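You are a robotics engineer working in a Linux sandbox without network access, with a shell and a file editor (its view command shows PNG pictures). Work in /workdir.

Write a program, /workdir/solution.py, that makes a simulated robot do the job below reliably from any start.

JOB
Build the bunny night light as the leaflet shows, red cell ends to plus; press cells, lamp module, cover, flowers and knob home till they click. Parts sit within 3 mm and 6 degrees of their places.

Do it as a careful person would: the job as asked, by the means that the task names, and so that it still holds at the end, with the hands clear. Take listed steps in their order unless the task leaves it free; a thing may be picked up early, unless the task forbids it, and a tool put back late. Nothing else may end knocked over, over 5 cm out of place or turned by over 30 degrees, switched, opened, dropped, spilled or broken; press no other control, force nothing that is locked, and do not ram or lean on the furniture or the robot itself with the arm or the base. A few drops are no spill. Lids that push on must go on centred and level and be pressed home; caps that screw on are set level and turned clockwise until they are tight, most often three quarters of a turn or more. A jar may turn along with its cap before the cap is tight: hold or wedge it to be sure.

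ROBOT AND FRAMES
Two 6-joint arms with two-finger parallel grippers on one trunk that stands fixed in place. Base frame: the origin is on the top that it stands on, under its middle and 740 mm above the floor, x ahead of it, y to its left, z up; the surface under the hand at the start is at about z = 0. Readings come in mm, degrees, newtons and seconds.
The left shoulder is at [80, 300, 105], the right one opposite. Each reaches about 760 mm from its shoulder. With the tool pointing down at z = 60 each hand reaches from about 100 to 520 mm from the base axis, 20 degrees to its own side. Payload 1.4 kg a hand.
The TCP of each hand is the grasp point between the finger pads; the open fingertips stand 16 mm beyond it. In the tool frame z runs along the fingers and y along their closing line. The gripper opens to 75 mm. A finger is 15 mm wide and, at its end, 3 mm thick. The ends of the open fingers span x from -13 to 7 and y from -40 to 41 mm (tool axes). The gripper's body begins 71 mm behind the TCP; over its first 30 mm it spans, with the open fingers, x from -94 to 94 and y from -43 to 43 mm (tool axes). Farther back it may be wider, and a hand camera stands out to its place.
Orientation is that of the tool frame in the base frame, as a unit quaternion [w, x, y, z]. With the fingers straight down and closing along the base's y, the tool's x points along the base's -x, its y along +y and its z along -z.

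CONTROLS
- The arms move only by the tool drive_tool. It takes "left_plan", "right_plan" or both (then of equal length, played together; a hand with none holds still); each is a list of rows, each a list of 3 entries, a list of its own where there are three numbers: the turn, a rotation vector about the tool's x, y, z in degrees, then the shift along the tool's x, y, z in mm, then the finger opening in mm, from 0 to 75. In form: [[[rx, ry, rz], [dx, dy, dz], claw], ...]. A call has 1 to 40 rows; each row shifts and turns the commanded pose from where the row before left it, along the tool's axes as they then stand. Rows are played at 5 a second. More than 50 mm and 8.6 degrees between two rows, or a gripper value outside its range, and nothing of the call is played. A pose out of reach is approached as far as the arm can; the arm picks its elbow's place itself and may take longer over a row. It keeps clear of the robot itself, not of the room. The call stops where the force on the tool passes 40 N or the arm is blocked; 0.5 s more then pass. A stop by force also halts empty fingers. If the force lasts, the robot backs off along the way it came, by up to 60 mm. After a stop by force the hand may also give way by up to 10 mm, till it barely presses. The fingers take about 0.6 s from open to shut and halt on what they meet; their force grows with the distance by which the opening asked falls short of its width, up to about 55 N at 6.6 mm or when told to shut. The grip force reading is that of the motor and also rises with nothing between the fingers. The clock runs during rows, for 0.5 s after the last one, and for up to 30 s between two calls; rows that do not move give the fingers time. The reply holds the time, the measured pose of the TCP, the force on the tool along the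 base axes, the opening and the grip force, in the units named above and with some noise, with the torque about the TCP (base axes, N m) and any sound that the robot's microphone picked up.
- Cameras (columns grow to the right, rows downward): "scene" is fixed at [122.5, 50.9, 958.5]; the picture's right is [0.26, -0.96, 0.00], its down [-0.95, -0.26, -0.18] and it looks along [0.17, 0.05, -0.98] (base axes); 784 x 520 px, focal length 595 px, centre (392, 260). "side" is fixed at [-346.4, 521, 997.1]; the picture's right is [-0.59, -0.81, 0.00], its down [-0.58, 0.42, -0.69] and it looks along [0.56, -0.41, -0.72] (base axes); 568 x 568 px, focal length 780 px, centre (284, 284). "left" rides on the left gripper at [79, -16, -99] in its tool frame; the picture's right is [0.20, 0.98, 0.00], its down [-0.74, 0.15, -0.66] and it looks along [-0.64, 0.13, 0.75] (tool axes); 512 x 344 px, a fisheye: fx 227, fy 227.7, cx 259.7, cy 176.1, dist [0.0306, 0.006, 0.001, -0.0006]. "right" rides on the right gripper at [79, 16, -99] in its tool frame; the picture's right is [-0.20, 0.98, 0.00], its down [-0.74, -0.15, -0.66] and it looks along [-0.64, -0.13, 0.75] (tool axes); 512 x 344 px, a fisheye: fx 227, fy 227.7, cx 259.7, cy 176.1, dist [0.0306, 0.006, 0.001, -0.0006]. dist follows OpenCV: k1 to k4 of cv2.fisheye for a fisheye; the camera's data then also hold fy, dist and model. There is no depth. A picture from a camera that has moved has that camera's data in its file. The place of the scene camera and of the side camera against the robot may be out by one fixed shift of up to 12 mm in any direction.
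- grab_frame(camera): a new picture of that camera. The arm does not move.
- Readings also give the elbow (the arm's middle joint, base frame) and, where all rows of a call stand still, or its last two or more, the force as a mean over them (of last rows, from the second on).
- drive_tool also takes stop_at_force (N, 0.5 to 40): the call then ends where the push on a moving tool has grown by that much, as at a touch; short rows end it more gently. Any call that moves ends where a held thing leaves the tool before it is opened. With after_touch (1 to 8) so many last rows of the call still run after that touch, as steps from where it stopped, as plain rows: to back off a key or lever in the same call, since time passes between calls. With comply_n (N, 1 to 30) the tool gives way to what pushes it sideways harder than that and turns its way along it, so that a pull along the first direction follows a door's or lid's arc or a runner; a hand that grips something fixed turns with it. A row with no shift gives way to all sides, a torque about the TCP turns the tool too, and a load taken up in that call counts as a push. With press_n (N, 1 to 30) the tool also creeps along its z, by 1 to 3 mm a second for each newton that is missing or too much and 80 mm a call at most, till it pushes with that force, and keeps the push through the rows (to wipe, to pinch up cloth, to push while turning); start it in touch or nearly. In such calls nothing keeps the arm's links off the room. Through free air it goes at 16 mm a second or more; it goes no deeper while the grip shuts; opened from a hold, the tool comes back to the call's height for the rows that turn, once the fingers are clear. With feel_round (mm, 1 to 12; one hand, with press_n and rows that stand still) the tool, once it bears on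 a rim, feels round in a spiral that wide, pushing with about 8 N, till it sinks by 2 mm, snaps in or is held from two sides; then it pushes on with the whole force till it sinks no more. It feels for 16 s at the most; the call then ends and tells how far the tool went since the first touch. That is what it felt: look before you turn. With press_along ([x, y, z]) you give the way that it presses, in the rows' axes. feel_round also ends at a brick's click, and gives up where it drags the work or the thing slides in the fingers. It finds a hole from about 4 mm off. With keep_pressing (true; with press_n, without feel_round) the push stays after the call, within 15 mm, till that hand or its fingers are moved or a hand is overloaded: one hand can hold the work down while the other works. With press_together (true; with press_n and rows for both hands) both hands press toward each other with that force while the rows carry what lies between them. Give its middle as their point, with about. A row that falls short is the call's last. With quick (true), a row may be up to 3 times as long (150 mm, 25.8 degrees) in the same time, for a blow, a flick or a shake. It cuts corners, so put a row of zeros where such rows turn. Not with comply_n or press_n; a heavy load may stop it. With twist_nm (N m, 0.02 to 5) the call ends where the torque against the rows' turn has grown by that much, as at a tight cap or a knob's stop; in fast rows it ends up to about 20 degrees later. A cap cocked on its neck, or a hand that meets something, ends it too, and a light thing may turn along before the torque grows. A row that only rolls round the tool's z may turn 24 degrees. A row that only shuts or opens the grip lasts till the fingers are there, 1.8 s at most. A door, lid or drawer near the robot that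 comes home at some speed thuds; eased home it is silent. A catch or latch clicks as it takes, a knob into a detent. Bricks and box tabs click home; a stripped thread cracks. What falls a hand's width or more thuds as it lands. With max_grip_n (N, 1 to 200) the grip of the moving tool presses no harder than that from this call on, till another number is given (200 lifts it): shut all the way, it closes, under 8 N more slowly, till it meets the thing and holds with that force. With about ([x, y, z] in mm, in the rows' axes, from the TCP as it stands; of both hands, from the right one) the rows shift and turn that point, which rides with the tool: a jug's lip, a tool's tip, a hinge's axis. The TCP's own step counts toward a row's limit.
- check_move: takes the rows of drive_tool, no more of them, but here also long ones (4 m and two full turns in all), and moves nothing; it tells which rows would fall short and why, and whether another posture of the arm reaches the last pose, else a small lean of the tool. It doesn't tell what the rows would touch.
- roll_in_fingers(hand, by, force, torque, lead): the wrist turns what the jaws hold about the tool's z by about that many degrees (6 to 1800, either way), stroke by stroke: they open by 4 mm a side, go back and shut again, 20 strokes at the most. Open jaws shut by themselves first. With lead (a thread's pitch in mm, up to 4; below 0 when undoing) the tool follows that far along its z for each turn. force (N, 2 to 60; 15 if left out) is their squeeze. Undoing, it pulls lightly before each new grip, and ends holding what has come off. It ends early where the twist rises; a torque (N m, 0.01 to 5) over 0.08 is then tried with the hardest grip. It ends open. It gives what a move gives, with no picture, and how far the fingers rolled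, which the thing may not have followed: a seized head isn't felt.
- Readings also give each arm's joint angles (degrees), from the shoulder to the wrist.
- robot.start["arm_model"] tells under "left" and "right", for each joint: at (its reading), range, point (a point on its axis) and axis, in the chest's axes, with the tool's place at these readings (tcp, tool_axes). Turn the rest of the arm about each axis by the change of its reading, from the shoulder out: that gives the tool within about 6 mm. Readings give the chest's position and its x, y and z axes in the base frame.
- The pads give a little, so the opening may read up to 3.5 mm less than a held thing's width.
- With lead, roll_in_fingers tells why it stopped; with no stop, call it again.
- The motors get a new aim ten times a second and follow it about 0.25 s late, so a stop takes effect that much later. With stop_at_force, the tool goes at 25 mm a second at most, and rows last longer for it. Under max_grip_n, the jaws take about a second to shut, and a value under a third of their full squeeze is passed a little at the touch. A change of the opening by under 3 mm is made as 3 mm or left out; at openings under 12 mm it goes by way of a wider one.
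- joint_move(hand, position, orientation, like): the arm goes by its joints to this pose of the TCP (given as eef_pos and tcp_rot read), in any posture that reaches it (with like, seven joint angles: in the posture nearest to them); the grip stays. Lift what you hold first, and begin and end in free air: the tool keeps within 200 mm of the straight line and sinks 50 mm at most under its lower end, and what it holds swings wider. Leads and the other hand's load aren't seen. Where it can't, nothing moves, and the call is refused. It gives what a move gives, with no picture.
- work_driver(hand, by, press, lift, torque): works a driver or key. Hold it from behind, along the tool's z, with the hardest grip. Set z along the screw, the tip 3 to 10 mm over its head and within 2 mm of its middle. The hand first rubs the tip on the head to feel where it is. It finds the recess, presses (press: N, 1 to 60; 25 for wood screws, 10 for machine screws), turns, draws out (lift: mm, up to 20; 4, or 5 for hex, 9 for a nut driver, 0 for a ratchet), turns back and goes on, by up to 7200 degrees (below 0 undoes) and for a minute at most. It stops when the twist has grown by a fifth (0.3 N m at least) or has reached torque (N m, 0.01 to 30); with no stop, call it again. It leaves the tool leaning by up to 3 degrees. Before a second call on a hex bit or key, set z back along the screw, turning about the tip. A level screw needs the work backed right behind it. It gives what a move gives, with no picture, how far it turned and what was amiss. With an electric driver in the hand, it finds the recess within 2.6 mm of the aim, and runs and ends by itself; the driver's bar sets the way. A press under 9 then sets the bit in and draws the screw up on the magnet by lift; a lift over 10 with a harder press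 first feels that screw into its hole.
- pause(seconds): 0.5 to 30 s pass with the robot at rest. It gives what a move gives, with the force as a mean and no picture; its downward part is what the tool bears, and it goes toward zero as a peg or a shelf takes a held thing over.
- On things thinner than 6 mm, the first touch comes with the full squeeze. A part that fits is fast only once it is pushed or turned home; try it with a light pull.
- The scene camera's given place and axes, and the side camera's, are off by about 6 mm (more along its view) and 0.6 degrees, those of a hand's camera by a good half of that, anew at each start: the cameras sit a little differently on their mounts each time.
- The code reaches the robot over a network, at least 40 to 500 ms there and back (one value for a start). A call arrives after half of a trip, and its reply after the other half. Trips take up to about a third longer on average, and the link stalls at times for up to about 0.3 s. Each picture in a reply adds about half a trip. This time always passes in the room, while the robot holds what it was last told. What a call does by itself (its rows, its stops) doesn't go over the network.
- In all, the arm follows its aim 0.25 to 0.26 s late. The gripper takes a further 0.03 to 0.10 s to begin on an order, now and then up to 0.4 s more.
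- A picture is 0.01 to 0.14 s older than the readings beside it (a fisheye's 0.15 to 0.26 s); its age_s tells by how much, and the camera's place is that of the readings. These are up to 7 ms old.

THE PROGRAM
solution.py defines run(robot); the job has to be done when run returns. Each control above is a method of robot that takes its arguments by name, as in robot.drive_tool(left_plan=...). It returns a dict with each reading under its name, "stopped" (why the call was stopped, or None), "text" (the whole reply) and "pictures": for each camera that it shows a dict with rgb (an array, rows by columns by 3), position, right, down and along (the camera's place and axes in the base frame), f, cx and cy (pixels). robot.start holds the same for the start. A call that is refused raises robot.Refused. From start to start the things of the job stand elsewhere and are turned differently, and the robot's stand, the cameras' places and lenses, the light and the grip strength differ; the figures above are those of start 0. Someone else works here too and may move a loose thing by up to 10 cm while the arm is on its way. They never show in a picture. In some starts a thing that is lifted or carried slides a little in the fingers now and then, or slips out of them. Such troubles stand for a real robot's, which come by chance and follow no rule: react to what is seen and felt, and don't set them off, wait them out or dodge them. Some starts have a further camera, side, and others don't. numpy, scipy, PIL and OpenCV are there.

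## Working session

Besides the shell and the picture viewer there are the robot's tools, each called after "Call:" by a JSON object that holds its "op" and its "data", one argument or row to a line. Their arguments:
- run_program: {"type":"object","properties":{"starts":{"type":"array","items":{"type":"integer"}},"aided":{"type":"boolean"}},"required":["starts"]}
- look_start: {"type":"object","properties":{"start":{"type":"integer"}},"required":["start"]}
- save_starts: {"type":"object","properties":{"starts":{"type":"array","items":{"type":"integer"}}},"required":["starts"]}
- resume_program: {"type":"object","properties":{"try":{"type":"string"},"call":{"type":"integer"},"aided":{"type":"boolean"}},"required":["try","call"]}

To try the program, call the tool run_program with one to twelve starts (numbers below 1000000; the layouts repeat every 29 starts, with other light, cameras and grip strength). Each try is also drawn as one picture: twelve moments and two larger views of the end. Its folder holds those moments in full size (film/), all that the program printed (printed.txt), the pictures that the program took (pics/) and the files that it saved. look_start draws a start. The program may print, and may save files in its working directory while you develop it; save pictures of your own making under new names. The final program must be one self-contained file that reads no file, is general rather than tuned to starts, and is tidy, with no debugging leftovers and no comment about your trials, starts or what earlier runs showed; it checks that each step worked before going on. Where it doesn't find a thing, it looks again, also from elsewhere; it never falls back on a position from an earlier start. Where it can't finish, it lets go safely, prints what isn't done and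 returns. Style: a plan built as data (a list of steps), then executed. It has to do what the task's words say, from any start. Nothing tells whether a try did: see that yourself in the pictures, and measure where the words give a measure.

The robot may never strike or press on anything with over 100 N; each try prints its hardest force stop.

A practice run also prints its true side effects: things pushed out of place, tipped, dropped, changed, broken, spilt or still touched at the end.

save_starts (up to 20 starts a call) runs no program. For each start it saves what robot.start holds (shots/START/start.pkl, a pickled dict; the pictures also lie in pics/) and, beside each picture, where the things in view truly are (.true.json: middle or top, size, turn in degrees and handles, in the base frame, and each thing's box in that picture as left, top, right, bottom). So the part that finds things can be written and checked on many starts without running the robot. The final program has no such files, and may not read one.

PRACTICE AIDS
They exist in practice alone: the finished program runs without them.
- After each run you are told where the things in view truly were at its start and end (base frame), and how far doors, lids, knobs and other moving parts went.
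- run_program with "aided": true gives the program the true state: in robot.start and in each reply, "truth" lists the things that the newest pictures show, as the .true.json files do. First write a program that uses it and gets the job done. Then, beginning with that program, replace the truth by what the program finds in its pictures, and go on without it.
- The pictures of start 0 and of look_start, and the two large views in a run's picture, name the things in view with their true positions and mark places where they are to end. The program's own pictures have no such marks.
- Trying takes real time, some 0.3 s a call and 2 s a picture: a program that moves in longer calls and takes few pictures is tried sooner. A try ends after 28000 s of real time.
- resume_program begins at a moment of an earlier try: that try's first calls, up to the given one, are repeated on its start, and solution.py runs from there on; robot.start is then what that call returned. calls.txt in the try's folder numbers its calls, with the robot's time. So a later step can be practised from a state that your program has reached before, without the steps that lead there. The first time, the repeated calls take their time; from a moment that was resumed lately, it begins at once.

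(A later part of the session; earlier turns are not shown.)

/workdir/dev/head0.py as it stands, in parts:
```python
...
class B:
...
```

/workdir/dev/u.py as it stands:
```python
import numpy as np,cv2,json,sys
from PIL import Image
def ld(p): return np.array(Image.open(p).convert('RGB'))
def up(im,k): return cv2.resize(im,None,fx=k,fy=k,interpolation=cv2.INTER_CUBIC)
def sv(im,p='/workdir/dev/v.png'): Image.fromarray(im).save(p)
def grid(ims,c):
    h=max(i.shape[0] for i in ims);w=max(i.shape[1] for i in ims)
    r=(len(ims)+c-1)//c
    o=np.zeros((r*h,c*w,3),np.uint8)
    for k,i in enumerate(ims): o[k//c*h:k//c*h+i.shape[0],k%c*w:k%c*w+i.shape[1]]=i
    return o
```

View /workdir/dev/v.png

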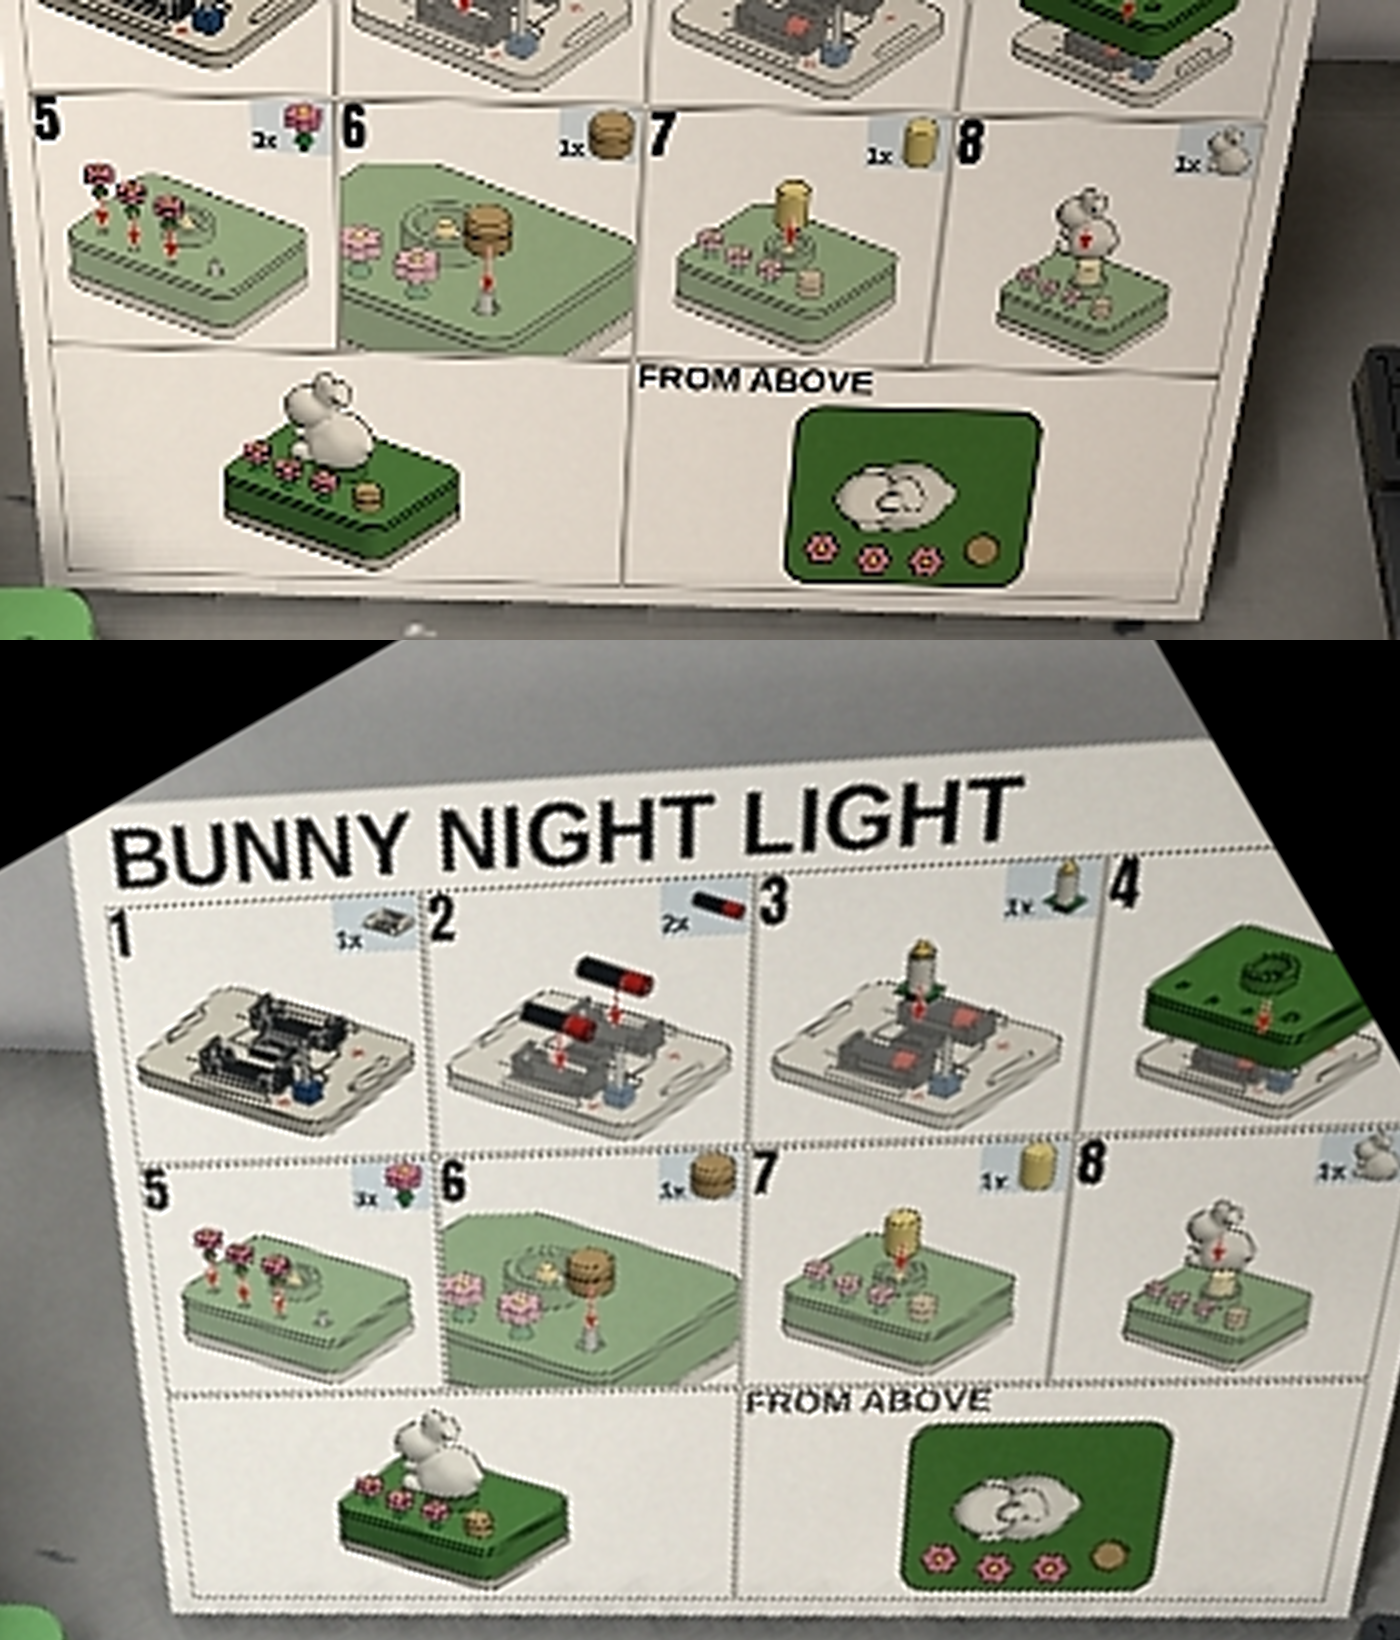

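View /workdir/runs/004_start0/film.png

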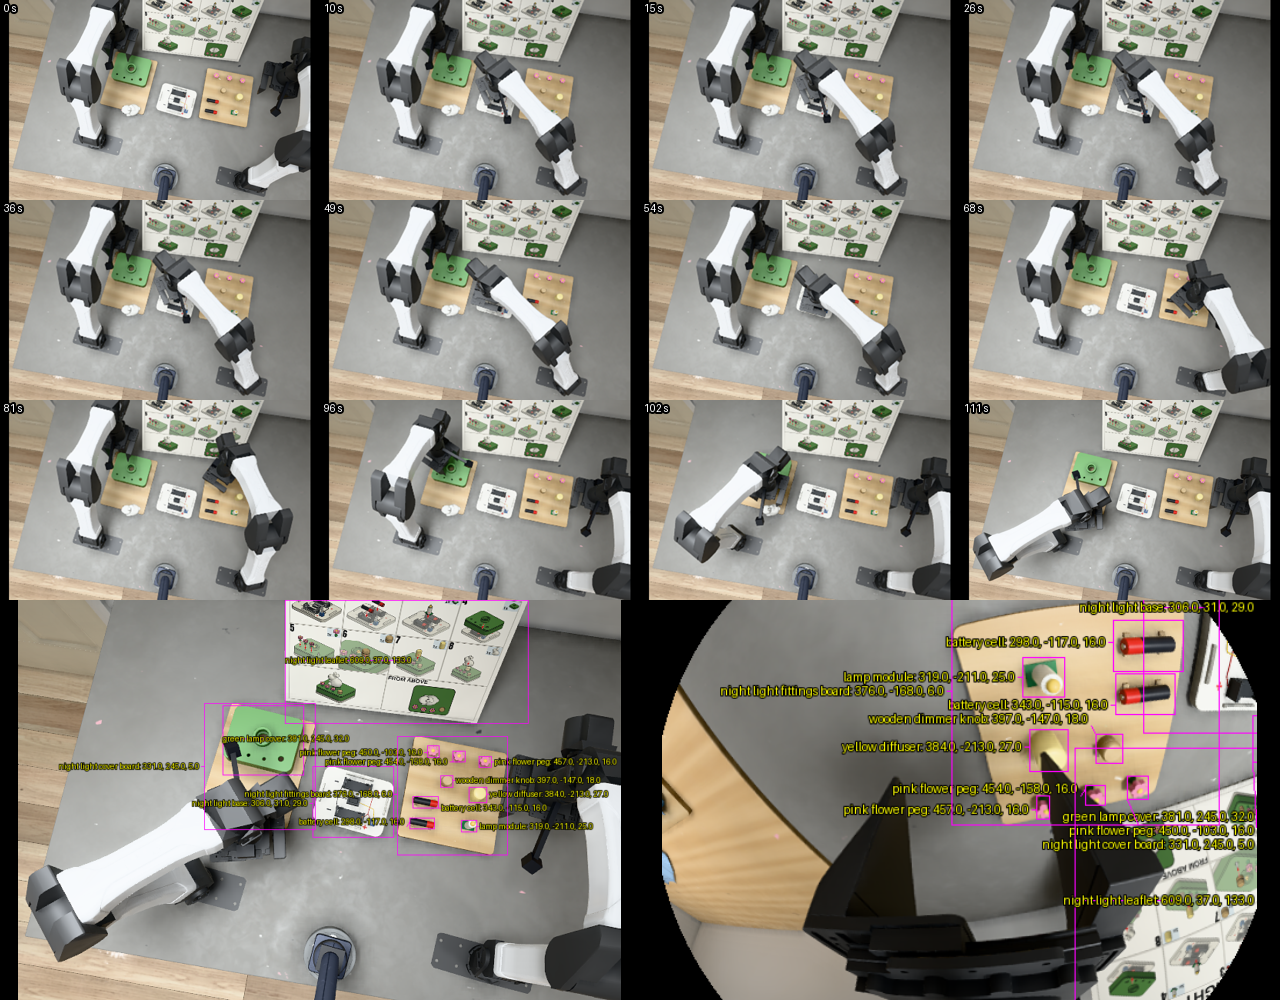

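```bash
mkdir -p /workdir/src; cd /workdir; cat > src/a_geom.py <<'E'
import itertools

import cv2
import numpy as np
from scipy.spatial import ConvexHull

# ----------------------------------------------------------------------------
# Geometry. Poses are 4x4 matrices; lengths are in mm, angles in degrees.
# ----------------------------------------------------------------------------

UP = np.array([0.0, 0.0, 1.0])


def norm(v):
    return float(np.linalg.norm(v))


def unit(v):
    v = np.asarray(v, float)
    return v / np.maximum(np.linalg.norm(v, axis=-1, keepdims=True), 1e-12)


def wrap(angle, period=360.0):
    return (angle + period / 2) % period - period / 2


def rot(vector):
    """The rotation matrix of a rotation vector."""
    return cv2.Rodrigues(np.radians(np.asarray(vector, float)))[0]


def rotvec(R):
    """The rotation vector of a rotation matrix."""
    v = np.array([R[2, 1] - R[1, 2], R[0, 2] - R[2, 0], R[1, 0] - R[0, 1]]) / 2
    s, c = norm(v), (np.trace(R[:3, :3]) - 1) / 2
    if s < 1e-4 and c < 0:
        return np.degrees(cv2.Rodrigues(np.ascontiguousarray(R[:3, :3]))[0].ravel())
    return np.degrees(v * (np.arctan2(s, c) / s if s > 1e-9 else 1.0))


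def pose(p=(0, 0, 0), R=None):
    T = np.eye(4)
    T[:3, 3] = p
    if R is not None:
        T[:3, :3] = R
    return T


def shift(x=0.0, y=0.0, z=0.0):
    return pose((x, y, z))


def turn(x=0.0, y=0.0, z=0.0):
    return pose(R=rot((x, y, z)))


def inv(T):
    return pose(-T[:3, :3].T @ T[:3, 3], T[:3, :3].T)


def apply(T, points):
    return np.asarray(points, float) @ T[:3, :3].T + T[:3, 3]


def nudge(T, d):
    """T shifted by d[:3] and turned about its own origin by d[3:], both along the base axes."""
    return pose(T[:3, 3] + d[:3], rot(d[3:]) @ T[:3, :3])


def gap(A, B):
    """The nudge that takes A to B."""
    return np.r_[B[:3, 3] - A[:3, 3], rotvec(B[:3, :3] @ A[:3, :3].T)]


def yaw_of(T):
    return float(np.degrees(np.arctan2(T[1, 0] - T[0, 1], T[0, 0] + T[1, 1])))


def tilt_of(T):
    return float(np.degrees(np.arccos(np.clip(T[2, 2], -1, 1))))


def from_quaternion(q):
    w, v = q[0], np.array(q[1:], float)
    return rot(unit(v) * 2 * np.degrees(np.arctan2(norm(v), w)))


# ----------------------------------------------------------------------------
# Shapes: every thing is a set of coloured convex solids.
# ----------------------------------------------------------------------------

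def box(x, y, z):
    return np.array(list(itertools.product(x, y, z)), float)


def lathe(profile, x=0.0, y=0.0, n=24):
    """A solid of revolution about z, from (radius, height) pairs."""
    a = np.arange(n) * 2 * np.pi / n
    grow = 1 + (np.pi / n) ** 2 / 3
    return np.vstack([np.c_[x + grow * r * np.cos(a), y + grow * r * np.sin(a), np.full(n, z)]
                      for r, z in profile])


def rod(r, z0, z1, x=0.0, y=0.0, n=24):
    return lathe([(r, z0), (r, z1)], x, y, n)


def slab(hx, hy, r, z0, z1):
    """A plate with rounded corners."""
    a = np.radians(np.linspace(0, 90, 6))
    return np.array([(sx * (hx - r + r * np.cos(t)), sy * (hy - r + r * np.sin(t)), z)
                     for sx in (-1, 1) for sy in (-1, 1) for t in a for z in (z0, z1)])


def egg(centre, radii, lean=(0, 0, 0), n=160):
    k = np.arange(n) + 0.5
    z, a = 1 - 2 * k / n, k * np.pi * (3 - 5 ** 0.5)
    ball = np.c_[np.sqrt(1 - z * z) * np.cos(a), np.sqrt(1 - z * z) * np.sin(a), z] * (1 + 2.0 / n)
    return ball * radii @ rot(lean).T + centre


def stroke(a, b, width, z0, z1):
    """A flat bar from a to b."""
    a, b = np.array(a, float), np.array(b, float)
    side = unit([a[1] - b[1], b[0] - a[0]]) * width / 2
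    return np.array([(*(p + s * side), z) for p in (a, b) for s in (-1, 1) for z in (z0, z1)])


class Shape:
    """Convex solids, each given as (corner points, colour); a colour of None only hides what is behind."""

    def __init__(self, solids):
        self.solids, ends, faces, owner = [], [], [], []
        for k, (points, colour) in enumerate(solids):
            hull = ConvexHull(points)
            planes = hull.equations[np.unique(hull.equations.round(4), axis=0, return_index=True)[1]]
            centre = (points.min(0) + points.max(0)) / 2
            self.solids.append((planes, centre, np.linalg.norm(points - centre, axis=1).max(), colour))
            i, j = np.nonzero(hull.neighbors > np.arange(len(hull.simplices))[:, None])
            pair = np.stack([hull.equations[i], hull.equations[hull.neighbors[i, j]]], 1)
            real = (pair[:, 0, :3] * pair[:, 1, :3]).sum(1) < 1 - 1e-7
            ends.append(points[np.c_[hull.simplices[i, (j + 1) % 3], hull.simplices[i, (j + 2) % 3]]][real])
            faces.append(pair[real])
            owner.append(np.full(real.sum(), k))
        self.ends, self.faces, self.owner = np.vstack(ends), np.vstack(faces), np.concatenate(owner)
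        self.sharp = (self.faces[:, 0, :3] * self.faces[:, 1, :3]).sum(1) < 0.6
        self.points = np.vstack([points for points, _ in solids])

    def outline(self, eye, step):
        """Points, tangents and solids of the edges that face the eye, `step` radians apart."""
        front = self.faces[..., :3] @ eye + self.faces[..., 3] > 0
        keep = (front[:, 0] != front[:, 1]) | (front[:, 0] & self.sharp)
        a, b = self.ends[keep, 0], self.ends[keep, 1]
        length = np.linalg.norm(unit(b - eye) - unit(a - eye), axis=1) + 1e-12
        total = np.cumsum(length)
        s = np.arange(step / 2, total[-1], step)
        i = np.searchsorted(total, s)
        return b[i] + (a - b)[i] * ((total[i] - s) / length[i])[:, None], unit(b - a)[i], self.owner[keep][i]

    def cast(self, eye, rays):
        """For each ray: the distance to the first solid that it meets, that solid, and its normal there."""
        depth, which, normal = np.full(len(rays), np.inf), np.full(len(rays), -1), np.zeros((len(rays), 3))
        for k, (planes, centre, radius, _) in enumerate(self.solids):
            along = rays @ (centre - eye)
            near = np.nonzero((norm(centre - eye) ** 2 - along ** 2 < radius ** 2) & (along > -radius))[0]
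            if not len(near):
                continue
            slope = rays[near] @ planes[:, :3].T
            t = -(planes[:, :3] @ eye + planes[:, 3]) / np.where(slope == 0, 1e-12, slope)
            entries = np.where(slope < 0, t, -np.inf)
            face = entries.argmax(1)
            t_in = entries[np.arange(len(near)), face]
            hit = (t_in > 0) & (t_in < np.where(slope < 0, np.inf, t).min(1)) & (t_in < depth[near])
            depth[near[hit]], which[near[hit]], normal[near[hit]] = t_in[hit], k, planes[face[hit], :3]
        return depth, which, normal
E
cd dev; cat > base0.py <<'E'
import sys;sys.path.insert(0,'../src')
from u import *
from a_geom import *
import pickle
S=pickle.load(open('../runs/004_start0/shots.pkl','rb'))
def camT(p): return pose(p['position'],np.c_[p['right'],p['down'],p['along']])
def proj(p,Pc):
    r=np.hypot(Pc[...,0],Pc[...,1]);th=np.arctan2(r,Pc[...,2]);k=p['dist']
    d=th*(1+k[0]*th**2+k[1]*th**4+k[2]*th**6+k[3]*th**8)/np.maximum(r,1e-9)
    return np.stack([p['f']*d*Pc[...,0]+p['cx'],p['fy']*d*Pc[...,1]+p['cy']],-1)
if __name__=='__main__':
    TB=shift(306,31,0)@turn(z=-91)
    g=np.mgrid[80:-80:-.25,-100:100:.25]
    P=np.stack([g[1],g[0],g[0]*0+12],-1)
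    o=[]
    for n in ['b0','b1','b2','b3','b4','b5']:
        p=S[n]['pic'];uv=proj(p,apply(inv(camT(p))@TB,P)).astype('f4')
        im=cv2.remap(p['rgb'],uv[...,0],uv[...,1],cv2.INTER_CUBIC)
        cv2.rectangle(im,(100,80),(700,560),(255,0,255))
        o.append(cv2.resize(im,None,fx=.6,fy=.6))
        r=S[n]['read'];Tt=pose(r['right_eef_pos'],from_quaternion(r['right_tcp_rot']))
        print((inv(Tt)@camT(p))[:3].round(3).tolist())
    sv(grid(o,3))
E
python3 base0.py
```

```text
[[-0.203, -0.738, -0.644, 79.793], [0.979, -0.152, -0.134, 16.095], [0.001, -0.657, 0.754, -100.333]]
[[-0.202, -0.739, -0.643, 79.988], [0.979, -0.153, -0.132, 15.824], [-0.001, -0.656, 0.754, -100.41]]
[[-0.203, -0.738, -0.644, 80.279], [0.979, -0.152, -0.134, 16.098], [0.001, -0.658, 0.753, -100.135]]
[[-0.201, -0.738, -0.644, 79.543], [0.979, -0.151, -0.133, 16.03], [0.001, -0.657, 0.754, -100.318]]
[[-0.202, -0.74, -0.642, 79.504], [0.979, -0.153, -0.133, 15.935], [0.0, -0.655, 0.755, -100.422]]
[[-0.203, -0.739, -0.642, 79.624], [0.979, -0.153, -0.133, 15.843], [0.001, -0.656, 0.755, -100.641]]
```

View /workdir/dev/v.png

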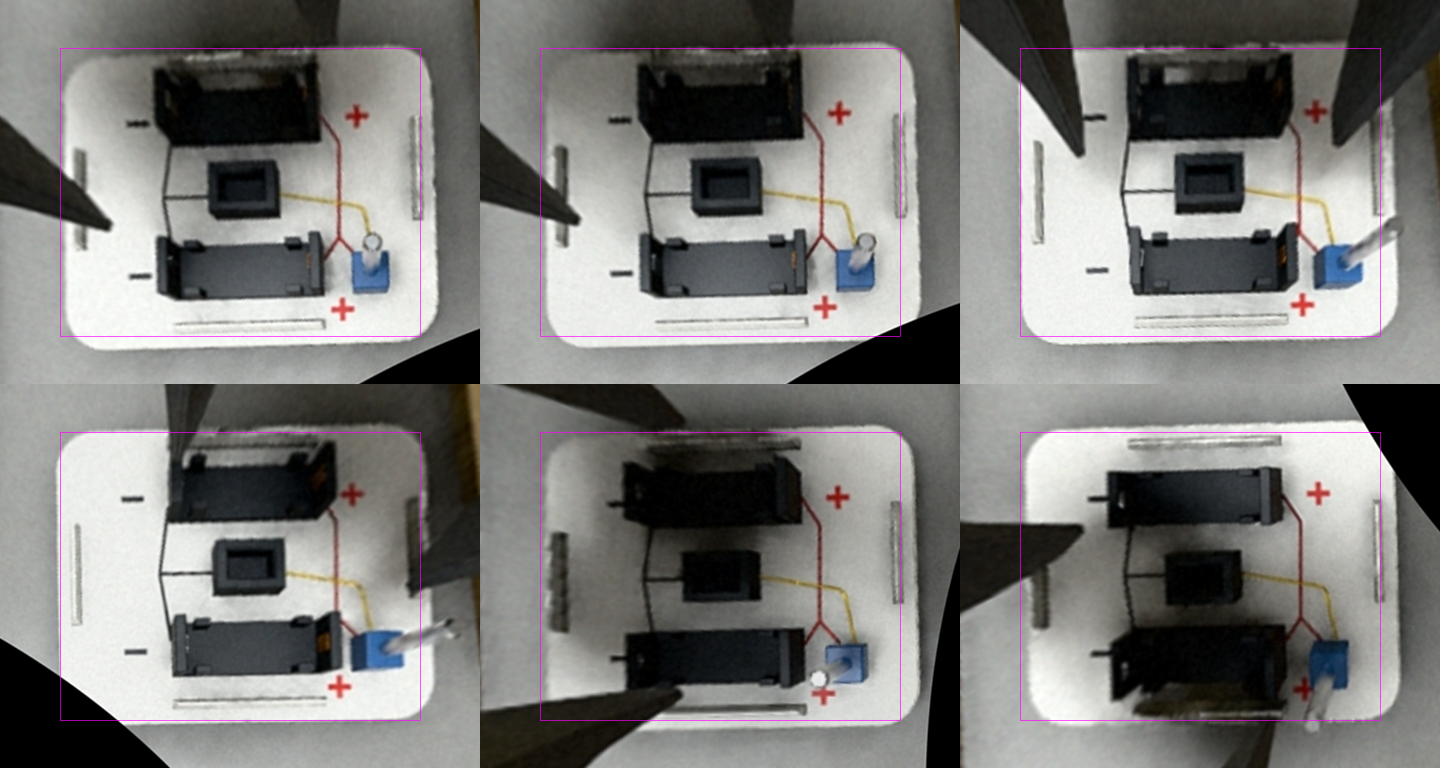

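```bash
cd /workdir; cat > src/c_vision.py <<'E'


# ----------------------------------------------------------------------------
# Vision: shapes are drawn into pictures and their edges fitted to the real ones.
# ----------------------------------------------------------------------------

class Body:
    """A shape at a pose. `give` is how far (mm along, degrees about the base axes) a fit may take it from `prior`."""

    def __init__(self, shape, T, give=None):
        self.shape, self.T, self.prior = shape, T, T
        self.give = None if give is None else np.array(give, float)
        self.seen, self.edges = 0.0, 0


class View:
    """A picture with its lens, and the pose T of its camera."""

    def __init__(self, picture, give=None):
        u, _, vt = np.linalg.svd(np.c_[picture["right"], picture["down"], picture["along"]])
        self.T = self.prior = self.given = pose(picture["position"], u @ vt)
        self.give = None if give is None else np.array(give, float)
        self.f = np.array([picture["f"], picture.get("fy", picture["f"])], float)
        self.centre = np.array([picture["cx"], picture["cy"]], float)
        self.dist = np.array(picture["dist"], float) if picture.get("model") == "fisheye" else None
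        self.rgb = balanced(picture["rgb"])
        self.size = np.array(self.rgb.shape[1::-1])
        self.screens = []

    def bend(self, angle):
        return angle * np.polyval(np.r_[self.dist[::-1], 1.0], angle ** 2)

    def project(self, points, T=None):
        T = self.T if T is None else T
        p = (np.asarray(points, float) - T[:3, 3]) @ T[:3, :3]
        if self.dist is None:
            return p[..., :2] / np.maximum(p[..., 2:], 1e-6) * self.f + self.centre
        r = np.maximum(np.hypot(p[..., 0], p[..., 1]), 1e-9)
        return p[..., :2] * (self.bend(np.arctan2(r, p[..., 2])) / r)[..., None] * self.f + self.centre

    def rays(self, pixels):
        m = (np.asarray(pixels, float) - self.centre) / self.f
        r = np.maximum(np.linalg.norm(m, axis=-1, keepdims=True), 1e-9)
        angle = np.arctan(r)
        if self.dist is not None:
            angle = r
            for _ in range(5):
                angle = angle * r / self.bend(angle)
        return np.concatenate([m / r * np.sin(angle), np.cos(angle)], -1) @ self.T[:3, :3].T

    def on_level(self, pixels, z):
        """Where the rays through these pixels meet the height z."""
        rays, eye = self.rays(pixels), self.T[:3, 3]
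        return eye + rays * ((z - eye[2]) / np.minimum(rays[..., 2], -1e-6))[..., None]

    def shows(self, pixels, margin=3):
        inside = ((pixels > margin) & (pixels < self.size - 1 - margin)).all(-1)
        if self.dist is not None:
            inside &= np.linalg.norm(pixels - self.centre, axis=-1) < 0.485 * self.size[0] - margin
        return inside

    def cast(self, bodies, pixels):
        """For each pixel: the depth, the body (-1: none) and its shaded colour (NaN: unknown)."""
        rays = self.rays(pixels)
        depth, owner, colour = np.full(len(rays), np.inf), np.full(len(rays), -1), np.full((len(rays), 3), np.nan)
        for k, body in enumerate(list(bodies) + [Body(shape, self.T @ T) for shape, T in self.screens]):
            R = body.T[:3, :3]
            d, which, normal = body.shape.cast(apply(inv(body.T), self.T[:3, 3]), rays @ R)
            hit = d < depth
            palette = np.array([solid[3] or (np.nan,) * 3 for solid in body.shape.solids], float)
            depth[hit], owner[hit] = d[hit], k
            colour[hit] = palette[which[hit]] * (0.66 + 0.34 * np.maximum(normal[hit] @ R[2], -0.5))[:, None]
        return depth, owner, colour


def balanced(rgb):
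    """The picture as floats, with the colour cast taken out and the grey table top at a set brightness."""
    image = np.asarray(rgb, np.float32)[..., :3]
    few = image[::4, ::4].reshape(-1, 3)
    few = few[(few.min(1) > 45) & (few.max(1) < 245)]
    if len(few) < 50:
        return image
    chroma = np.log(few[:, ::2] / few[:, 1:2])
    grey = np.zeros(2)
    for width in (0.16, 0.1, 0.06, 0.04, 0.04):
        weight = np.exp(-0.5 * ((chroma - grey) ** 2).sum(1) / width ** 2) + 1e-9
        grey = weight @ chroma / weight.sum()
    order = np.argsort(few[:, 1])
    level = few[order, 1][np.searchsorted(np.cumsum(weight[order]), weight.sum() / 2)]
    gain = np.clip(140 / level, 0.8, 1.3) * np.exp([-grey[0], 0, -grey[1]])
    return image * gain.astype(np.float32)


def sample(image, pixels, how=cv2.INTER_LINEAR):
    flat = np.asarray(pixels, np.float32).reshape(-1, 2)
    padded = np.zeros((-(-len(flat) // 1024) * 1024 or 1024, 2), np.float32)
    padded[:len(flat)] = flat
    values = cv2.remap(image, padded.reshape(-1, 1024, 2), None, how, borderMode=cv2.BORDER_REPLICATE)
    return values.reshape(len(padded), -1)[:len(flat)].reshape(*pixels.shape[:-1], -1)


def tone(rgb):
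    """Log brightness and two colour contrasts, which shade hardly changes."""
    r, g, b = np.moveaxis(np.log(np.maximum(rgb, 0) + 25.0), -1, 0)
    return np.stack([(r + g + b) / 3, 2.0 * (r - g), 2.0 * (g - b)], -1)


def unlike(a, b):
    """How badly two tones agree (about 1 for plainly different things), forgiving light and shade."""
    d = a - b
    return (d[..., 0] / 0.8) ** 2 + (d[..., 1] ** 2 + d[..., 2] ** 2) / 0.55 ** 2


class Edges:
    """The edges that a body should show in a view, with the tones on both of their sides."""

    def __init__(self, view, body, bodies, spacing=3.0, side=1.3):
        eye = view.T[:3, 3]
        points, tangents, solid = body.shape.outline(apply(inv(body.T), eye), spacing / view.f[0])
        world = apply(body.T, points)
        pixels = view.project(world)
        keep = view.shows(pixels, 5) & np.array([s[3] is not None for s in body.shape.solids])[solid]
        points, world, pixels = points[keep], world[keep], pixels[keep]
        run = unit(view.project(world + 0.05 * tangents[keep] @ body.T[:3, :3].T) - pixels)
        normal = np.c_[run[:, 1], -run[:, 0]]
        cast = view.cast(bodies, np.vstack([pixels, pixels - side * normal, pixels + side * normal]))
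        depth, owner, colour = (c.reshape(3, len(pixels), *c.shape[1:]) for c in cast)
        tones, known = tone(colour[1:]), ~np.isnan(colour[1:, :, 0])
        keep = (depth[0] > np.linalg.norm(world - eye, axis=1) - 0.6) & (known | (owner[1:] < 0)).all(0)
        keep &= (owner[1:] == list(bodies).index(body)).any(0)
        keep &= ~known.all(0) | (np.linalg.norm(tones[1] - tones[0], axis=1) > 0.15)
        self.view, self.body = view, body
        self.points, self.normal, self.tones = points[keep], normal[keep], tones[:, keep]

    def pixels(self, T=None, camera=None):
        return self.view.project(apply(self.body.T if T is None else T, self.points), camera)

    def response(self, pixels):
        """How much the picture, along each edge's normal, looks like that edge; pixels are (edge, step, 2)."""
        rgb = sample(self.view.rgb, pixels, cv2.INTER_CUBIC)
        before, after = tone(rgb[:, :-6]), tone(rgb[:, 6:])
        slope = (rgb[:, 4:-2] - rgb[:, 2:-4])
        step, want = after - before, unit(self.tones[1] - self.tones[0])[:, None]
        size = np.linalg.norm(step, axis=-1)
        agree = np.nan_to_num((step * want).sum(-1) / (size + 1e-6), nan=0.8).clip(0, 1) ** 2
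        wrong = np.nan_to_num(unlike(before, self.tones[0][:, None])) + np.nan_to_num(unlike(after, self.tones[1][:, None]))
        return np.linalg.norm(slope, axis=-1), agree * size / (size + 0.12) / (1 + wrong)

    def match(self, reach):
        """Find each edge along its normal, within `reach` pixels: sets where it was found and how surely."""
        steps = np.arange(-np.ceil(reach) - 2, np.ceil(reach) + 2.1, 0.5)
        start = self.pixels()
        slope, quality = self.response(start[:, None] + steps[:, None] * self.normal[:, None])
        steps, rows = steps[4:-4], np.arange(len(start))
        low, mid, high = slope[:, :-2], slope[:, 1:-1], slope[:, 2:]
        score = ((mid >= low) & (mid > high)) * quality[:, 1:-1] * mid / (mid + 10.0)
        best = (score * np.exp(-0.5 * (steps / reach) ** 2)).argmax(1)
        low, mid, high = low[rows, best], mid[rows, best], high[rows, best]
        offset = steps[best] + 0.25 * ((high - low) / np.maximum(2 * mid - low - high, 1e-6)).clip(-1, 1)
        self.found, self.weight = start + offset[:, None] * self.normal, score[rows, best]

    def error(self, T=None, camera=None):
        return ((self.pixels(T, camera) - self.found) * self.normal).sum(1)


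def fit(views, bodies, reach=(8, 5, 3, 2, 1.5), targets=None):
    """Move the bodies and cameras that have some give until the edges of the targets lie on the pictures."""
    targets = bodies if targets is None else targets
    free = [x for x in list(views) + list(targets) if x.give is not None]
    nudges = np.eye(6) * 0.02
    sets = []
    for k, width in enumerate(reach):
        if k % 2 == 0 or k == len(reach) - 1:
            sets = [Edges(v, b, bodies, 3.0 if v.dist is not None else 2.0) for v in views for b in targets]
            sets = [e for e in sets if len(e.points)]
        slopes = []
        for e in sets:
            e.match(width)
            error, J = e.error(), np.zeros((len(e.points), 6 * len(free)))
            for x, moved in ((e.body, lambda T: e.error(T)), (e.view, lambda T: e.error(camera=T))):
                if x in free:
                    J[:, 6 * free.index(x):][:, :6] = np.array([moved(nudge(x.T, d)) - error for d in nudges]).T / 0.02
            slopes.append(J)
        for scale in (0.7, 0.4, 0.25) if free else ():
            stiff = np.concatenate([x.give for x in free]) ** -2
            H, g = np.diag(stiff), stiff * np.concatenate([gap(x.prior, x.T) for x in free])
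            for e, J in zip(sets, slopes):
                error = e.error()
                weight = e.weight / (1 + (error / (scale * width)) ** 2) ** 2 / max(0.5, 0.25 * width) ** 2
                H, g = H + (J.T * weight) @ J, g + J.T @ (weight * error)
            for x, d in zip(free, np.linalg.solve(H, -g).reshape(-1, 6)):
                x.T = nudge(x.T, d)
    for body in targets:
        good = [(e.weight > 0.08) & (np.abs(e.error()) < 1.0) for e in sets if e.body is body]
        body.edges = sum(map(len, good))
        body.seen = sum(g.sum() for g in good) / max(body.edges, 1)
    return sets
E
cat > dev/lib.py <<'E'
import sys,glob,pickle,json,time
from u import *
for _f in sorted(glob.glob('/workdir/src/*.py')): exec(compile(open(_f).read(),_f,'exec'))
np.set_printoptions(precision=2,suppress=True,linewidth=170)
def shots(run): return pickle.load(open(glob.glob(f'/workdir/runs/{run}*')[0]+'/shots.pkl','rb'))
def overlay(v,bodies,k=3,crop=None,sets=None,flip=True,pad=12,targets=None):
    im=up(np.clip(v.rgb,0,255).astype('u1'),k)
    allp=[]
    for b in (targets or bodies):
        e=Edges(v,b,bodies,1.5)
        if not len(e.points): continue
        e.match(1.5)
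        for p,w,er in zip(e.pixels(),e.weight,e.error()):
            q=tuple(np.round((p+.5)*k-.5).astype(int)); cv2.circle(im,q,0 if k<4 else 1,(0,255,255) if (w>.08 and abs(er)<1) else (255,0,255),-1)
        allp.append(e.pixels())
    if crop is None and allp:
        a=np.vstack(allp);lo=np.maximum(a.min(0)-pad,0).astype(int);hi=(a.max(0)+pad).astype(int);crop=(lo[0],lo[1],hi[0],hi[1])
    if crop: im=im[crop[1]*k:crop[3]*k,crop[0]*k:crop[2]*k]
    return np.ascontiguousarray(im[::-1,::-1]) if flip and v.dist is not None else im
def rectify(v,T,z,hx,hy,res=.25):
    g=np.mgrid[hy:-hy:-res,-hx:hx:res]
    return np.clip(sample(v.rgb,v.project(apply(T,np.stack([g[1],g[0],g[0]*0+z],-1))),cv2.INTER_CUBIC),0,255).astype('u1')
def gridlines(im,hx,hy,res,step=10):
    im=im.copy();ov=im.copy()
    for x in np.arange(-(hx//step)*step,hx,step):
        cv2.line(ov,(int((x+hx)/res),0),(int((x+hx)/res),im.shape[0]),(0,255,255));cv2.putText(im,str(int(x)),(int((x+hx)/res),12),0,.4,(255,255,0));cv2.putText(ov,str(int(x)),(int((x+hx)/res),12),0,.4,(255,255,0))
    for y in np.arange(-(hy//step)*step,hy,step):
        cv2.line(ov,(0,int((hy-y)/res)),(im.shape[1],int((hy-y)/res)),(0,255,255));cv2.putText(im,str(int(y)),(0,int((hy-y)/res)),0,.4,(255,255,0));cv2.putText(ov,str(int(y)),(0,int((hy-y)/res)),0,.4,(255,255,0))
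    return cv2.addWeighted(im,.7,ov,.3,0)
def paramfit(make,P,free,groups,iters=4,reach=2,prior=3.0,verbose=True):
    """groups: list of (views,[(key,body)],extra bodies). make(P)-> dict key->list of solids. Joint fit of params and poses."""
    for it in range(iters):
        sol=make(P);shp={k:Shape(s) for k,s in sol.items()}
        pert={}
        for n in free:
            Q=dict(P);Q[n]+=.05;pert[n]=make(Q)
        H=np.eye(len(free))/prior**2;g=np.zeros(len(free));tot=[]
        for views,kb,extra in groups:
            for k,b in kb:b.shape=shp[k]
            bodies=[b for k,b in kb]
            sets=fit(views,bodies+extra,(reach*1.5,reach,reach),targets=bodies)
            fr=[x for x in list(views)+bodies if x.give is not None]
            stiff=np.concatenate([x.give for x in fr])**-2
            A=np.diag(np.r_[np.zeros(len(free)),stiff]);bb=np.r_[np.zeros(len(free)),stiff*np.concatenate([gap(x.prior,x.T) for x in fr])]
            for e in sets:
                key=[k for k,b in kb if b is e.body][0]
                allp=np.vstack([s[0] for s in sol[key]])
                # express edge points by the two hull vertices of their edge
                sh=e.body.shape
                a=sh.ends[:,0];d=sh.ends[:,1]-a
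                t=np.clip(((e.points[:,None]-a)*d).sum(-1)/(d*d).sum(-1),0,1)
                i=np.linalg.norm(a+t[...,None]*d-e.points[:,None],axis=-1).argmin(1);t=t[np.arange(len(i)),i]
                own=np.concatenate([np.full(len(s[0]),k) for k,s in enumerate(sol[key])])
                ia=(np.linalg.norm(allp[None]-sh.ends[i,0][:,None],axis=-1)+(own[None]!=sh.owner[i][:,None])).argmin(1);ib=(np.linalg.norm(allp[None]-sh.ends[i,1][:,None],axis=-1)+(own[None]!=sh.owner[i][:,None])).argmin(1)
                er=e.error();J=np.zeros((len(er),len(bb)));p0=e.points
                for j,n in enumerate(free):
                    dq=np.vstack([s[0] for s in pert[n][key]])-allp
                    if not dq.any():continue
                    e.points=p0+dq[ia]*(1-t[:,None])+dq[ib]*t[:,None];J[:,j]=(e.error()-er)/.05
                e.points=p0
                for x,mv in((e.body,lambda T:e.error(T)),(e.view,lambda T:e.error(camera=T))):
                    if x in fr: J[:,len(free)+6*fr.index(x):][:,:6]=np.array([mv(nudge(x.T,d))-er for d in np.eye(6)*.02]).T/.02
                w=e.weight/(1+(er/(.5*reach))**2)**2*4
                A+=(J.T*w)@J;bb+=J.T@(w*er);tot.append(np.c_[er,e.weight])
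            n=len(free);K=A[:n,n:]@np.linalg.inv(A[n:,n:])
            H+=A[:n,:n]-K@A[n:,:n];g+=bb[:n]-K@bb[n:]
        d=np.linalg.solve(H,-g);sd=np.sqrt(np.diag(np.linalg.inv(H)))
        for n,x in zip(free,d):P[n]+=float(np.clip(x,-2,2))
        t=np.vstack(tot)
        if verbose:print(it,'n',len(t),'mad',round(np.median(np.abs(t[t[:,1]>.08,0])),3),'seen',round(((t[:,1]>.08)&(np.abs(t[:,0])<1)).mean(),3),'step',np.abs(d).max().round(2))
    print(', '.join(f'{n}={P[n]:.2f}({s:.2f})' for n,s in zip(free,sd)))
    return P
E
cd dev; cat > base1.py <<'E'
from lib import *
S=shots('004')
W=(225,225,222);K=(42,44,50);RED=(200,40,40);BL=(50,105,175);ST=(190,190,195);Y=(215,185,60)
def make(P):
    globals().update(P)
    s=[(slab(75,60,cr,0,h),W)]
    for cy in(y1,y2):
        s+=[(box((x0,x1),(cy-hw,cy+hw),(h,h+hf)),K),(box((x0,x0+wt),(cy-hw,cy+hw),(h,h+hh)),K),(box((x1-wt,x1),(cy-hw,cy+hw),(h,h+hh)),K)]
    s+=[(box((sx-sl,sx+sl),(sy-sw,sy+sw),(h,h+sh)),K),(box((px-pw,px+pw),(py-pv,py+pv),(h,h+ph)),BL),(rod(sr,h+ph,st,px,py),ST)]
    return {'base':s}
P=dict(cr=15,h=12,y1=31,y2=-33,x0=-35,x1=29,hw=11,hf=2,wt=4,hh=15,sx=-3,sy=0,sl=13.5,sw=9.5,sh=8,px=49,py=-34,pw=7,pv=7,ph=10,sr=3,st=58)
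if __name__=='__main__':
    TB=shift(306,31,0)@turn(z=-91)
    b=Body(Shape(make(P)['base']),TB)
    vs=[View(S[f'b{i}']['pic'],[5,5,5,3,3,3]) for i in range(8)]
    t=time.time()
    for v in vs:
        fit([v],[b],(14,14,10,8,5,3,2));print(gap(v.prior,v.T),b.seen,b.edges)
    print(time.time()-t)
    paramfit(make,P,[k for k in P if k not in('st',)],[(vs,[('base',b)],[])],iters=8,reach=3)
    sv(grid([overlay(v,[b],3) for v in vs[:6]],3))
    pickle.dump((P,[v.T for v in vs]),open('base1.pkl','wb'))
E
python3 base1.py
```

```text
[-8.07  6.59 -9.28  0.28 -3.22 -1.57] 0.5644171779141104 652
[-7.16  9.16 -7.48 -0.41 -2.61 -1.5 ] 0.5125553914327917 677
[ -5.96   7.53 -10.35  -1.16  -2.86  -1.08] 0.487369985141159 673
[-1.28  7.64  0.96 -0.28  0.11 -1.23] 0.5723684210526315 608
[-5.75  5.48 -7.27  0.73 -1.72 -1.45] 0.5234493192133132 661
[-4.67  4.01 -6.04  0.74 -0.25 -1.47] 0.5289982425307557 569
[-2.77  3.98 -6.1   0.91 -0.79 -0.18] 0.41013824884792627 651
[-4.43  5.01 -8.01  0.64 -2.02 -1.19] 0.43201133144475923 706
0.4020698070526123
0 n 5189 mad 0.645 seen 0.504 step 1.14
1 n 5242 mad 0.485 seen 0.621 step 1.16
2 n 5252 mad 0.398 seen 0.677 step 1.18
3 n 5230 mad 0.368 seen 0.714 step 1.64
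4 n 5199 mad 0.35 seen 0.715 step 2.03
5 n 5205 mad 0.338 seen 0.739 step 1.42
6 n 5216 mad 0.306 seen 0.748 step 0.83
7 n 5225 mad 0.276 seen 0.759 step 0.76
cr=15.95(0.15), h=2.62(0.25), y1=31.82(0.06), y2=-30.46(0.04), x0=-29.88(0.09), x1=29.78(0.06), hw=10.88(0.02), hf=0.94(0.12), wt=0.48(0.08), hh=16.72(0.13), sx=-0.05(0.07), sy=0.33(0.07), sl=12.86(0.05), sw=9.31(0.05), sh=9.82(0.16), px=48.07(0.07), py=-33.84(0.07), pw=6.75(0.07), pv=6.71(0.07), ph=12.03(0.23), sr=2.73(0.05)
```

View /workdir/dev/v.png

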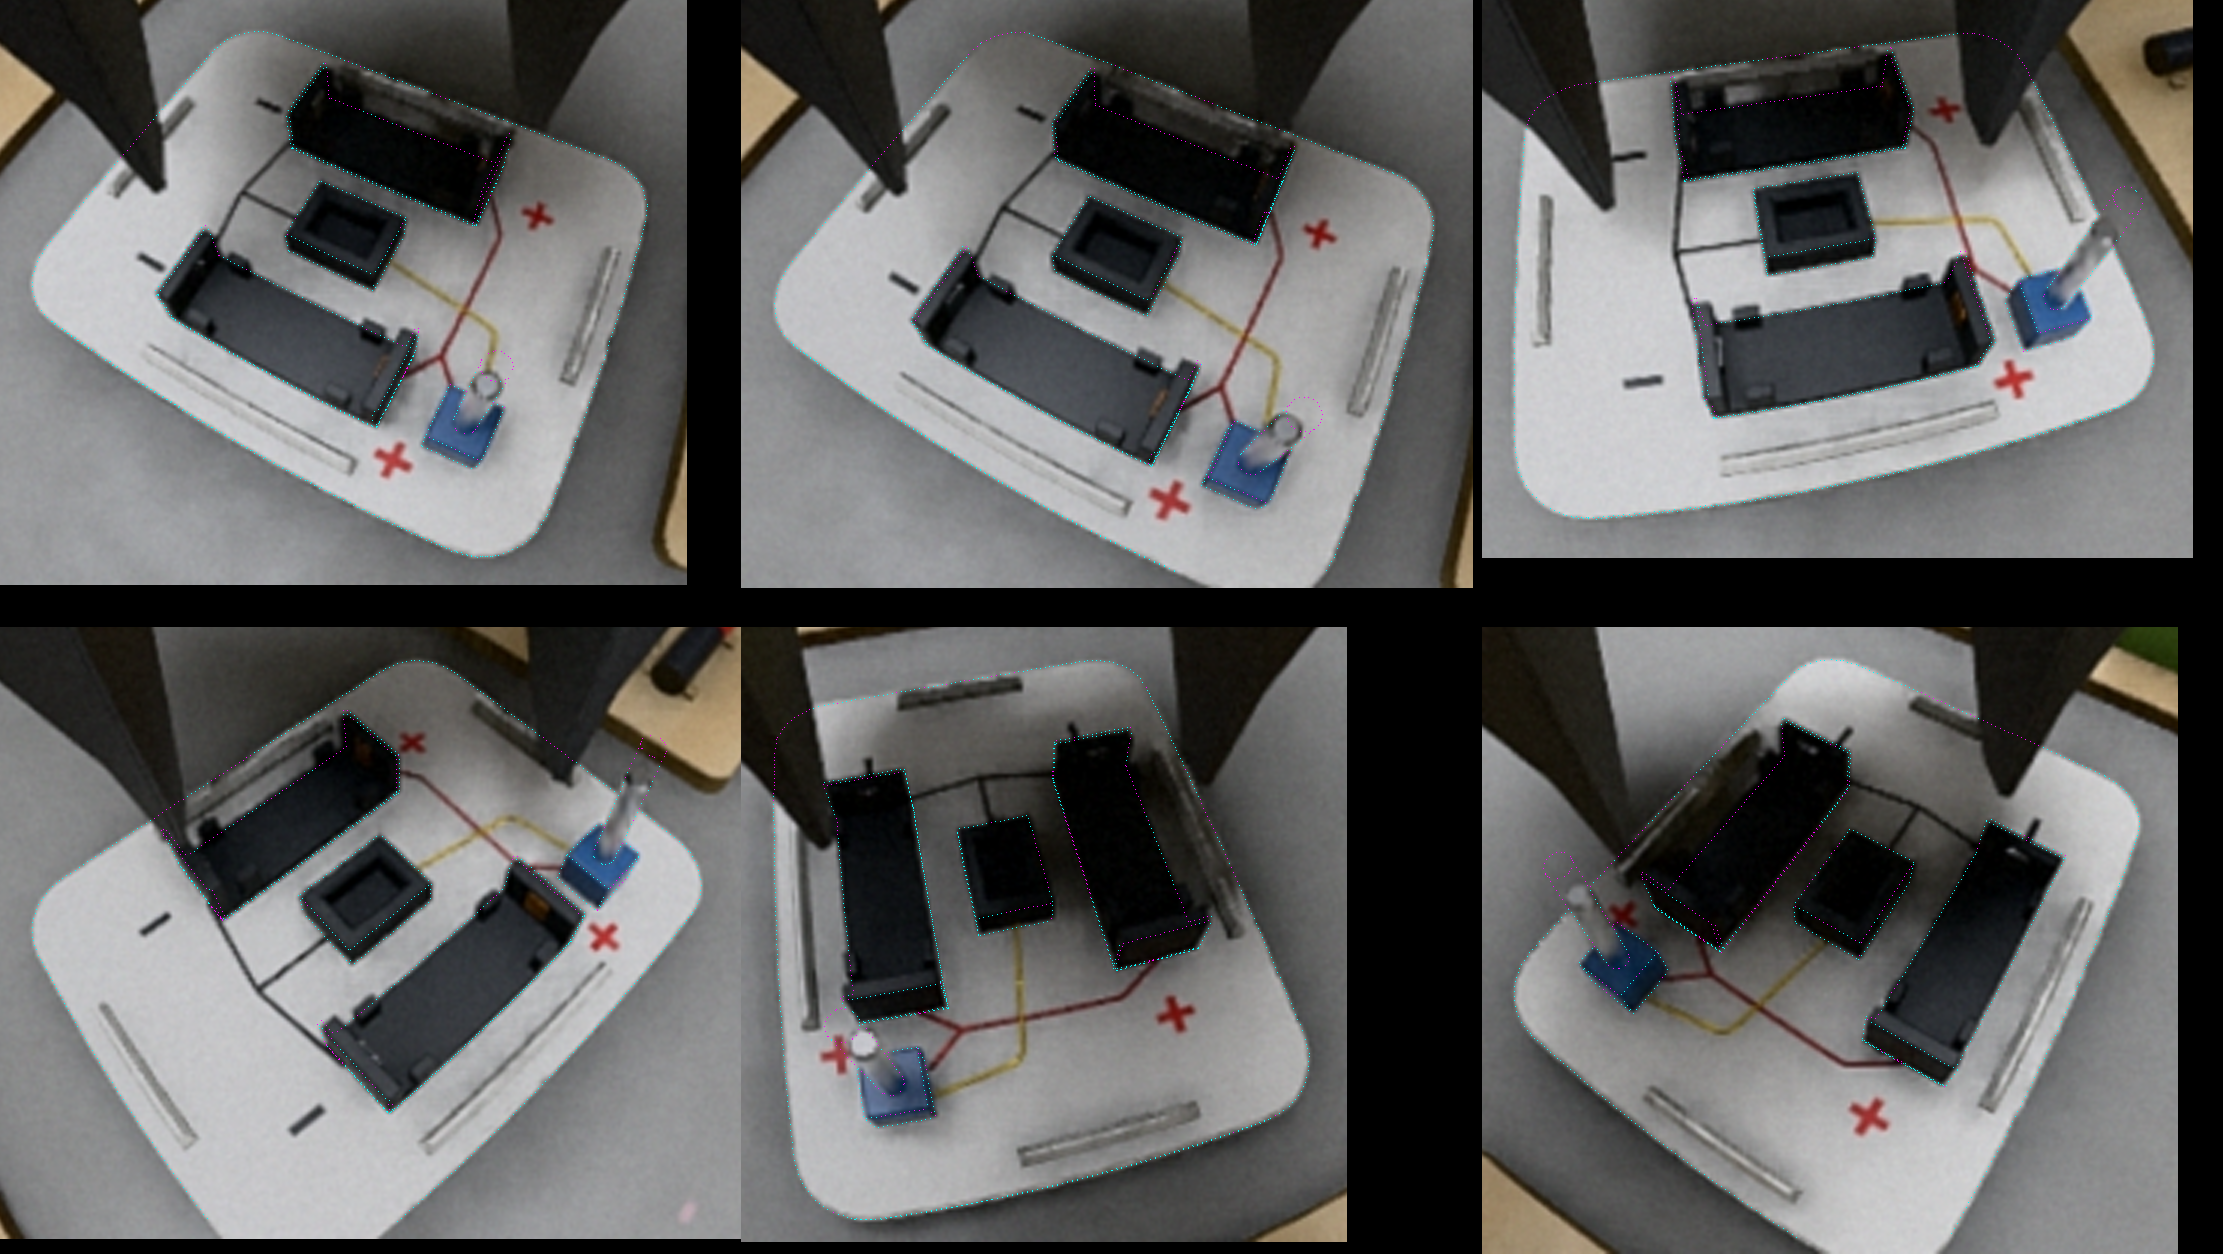

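```bash
cd /workdir/dev; cat > base2.py <<'E'
from base1 import *
P,Ts=pickle.load(open('base1.pkl','rb'))
TB=shift(306,31,0)@turn(z=-91)
vs=[View(S[f'b{i}']['pic'],[5,5,5,3,3,3]) for i in range(8)]
for v,T in zip(vs,Ts):v.T=T
r=[rectify(v,TB,P['h'],80,65,.125) for v in vs]
m=np.percentile(np.array(r),60,axis=0).astype('u1')
sv(gridlines(m,80,65,.125))
E
python3 base2.py
```

```text
(no output)
```

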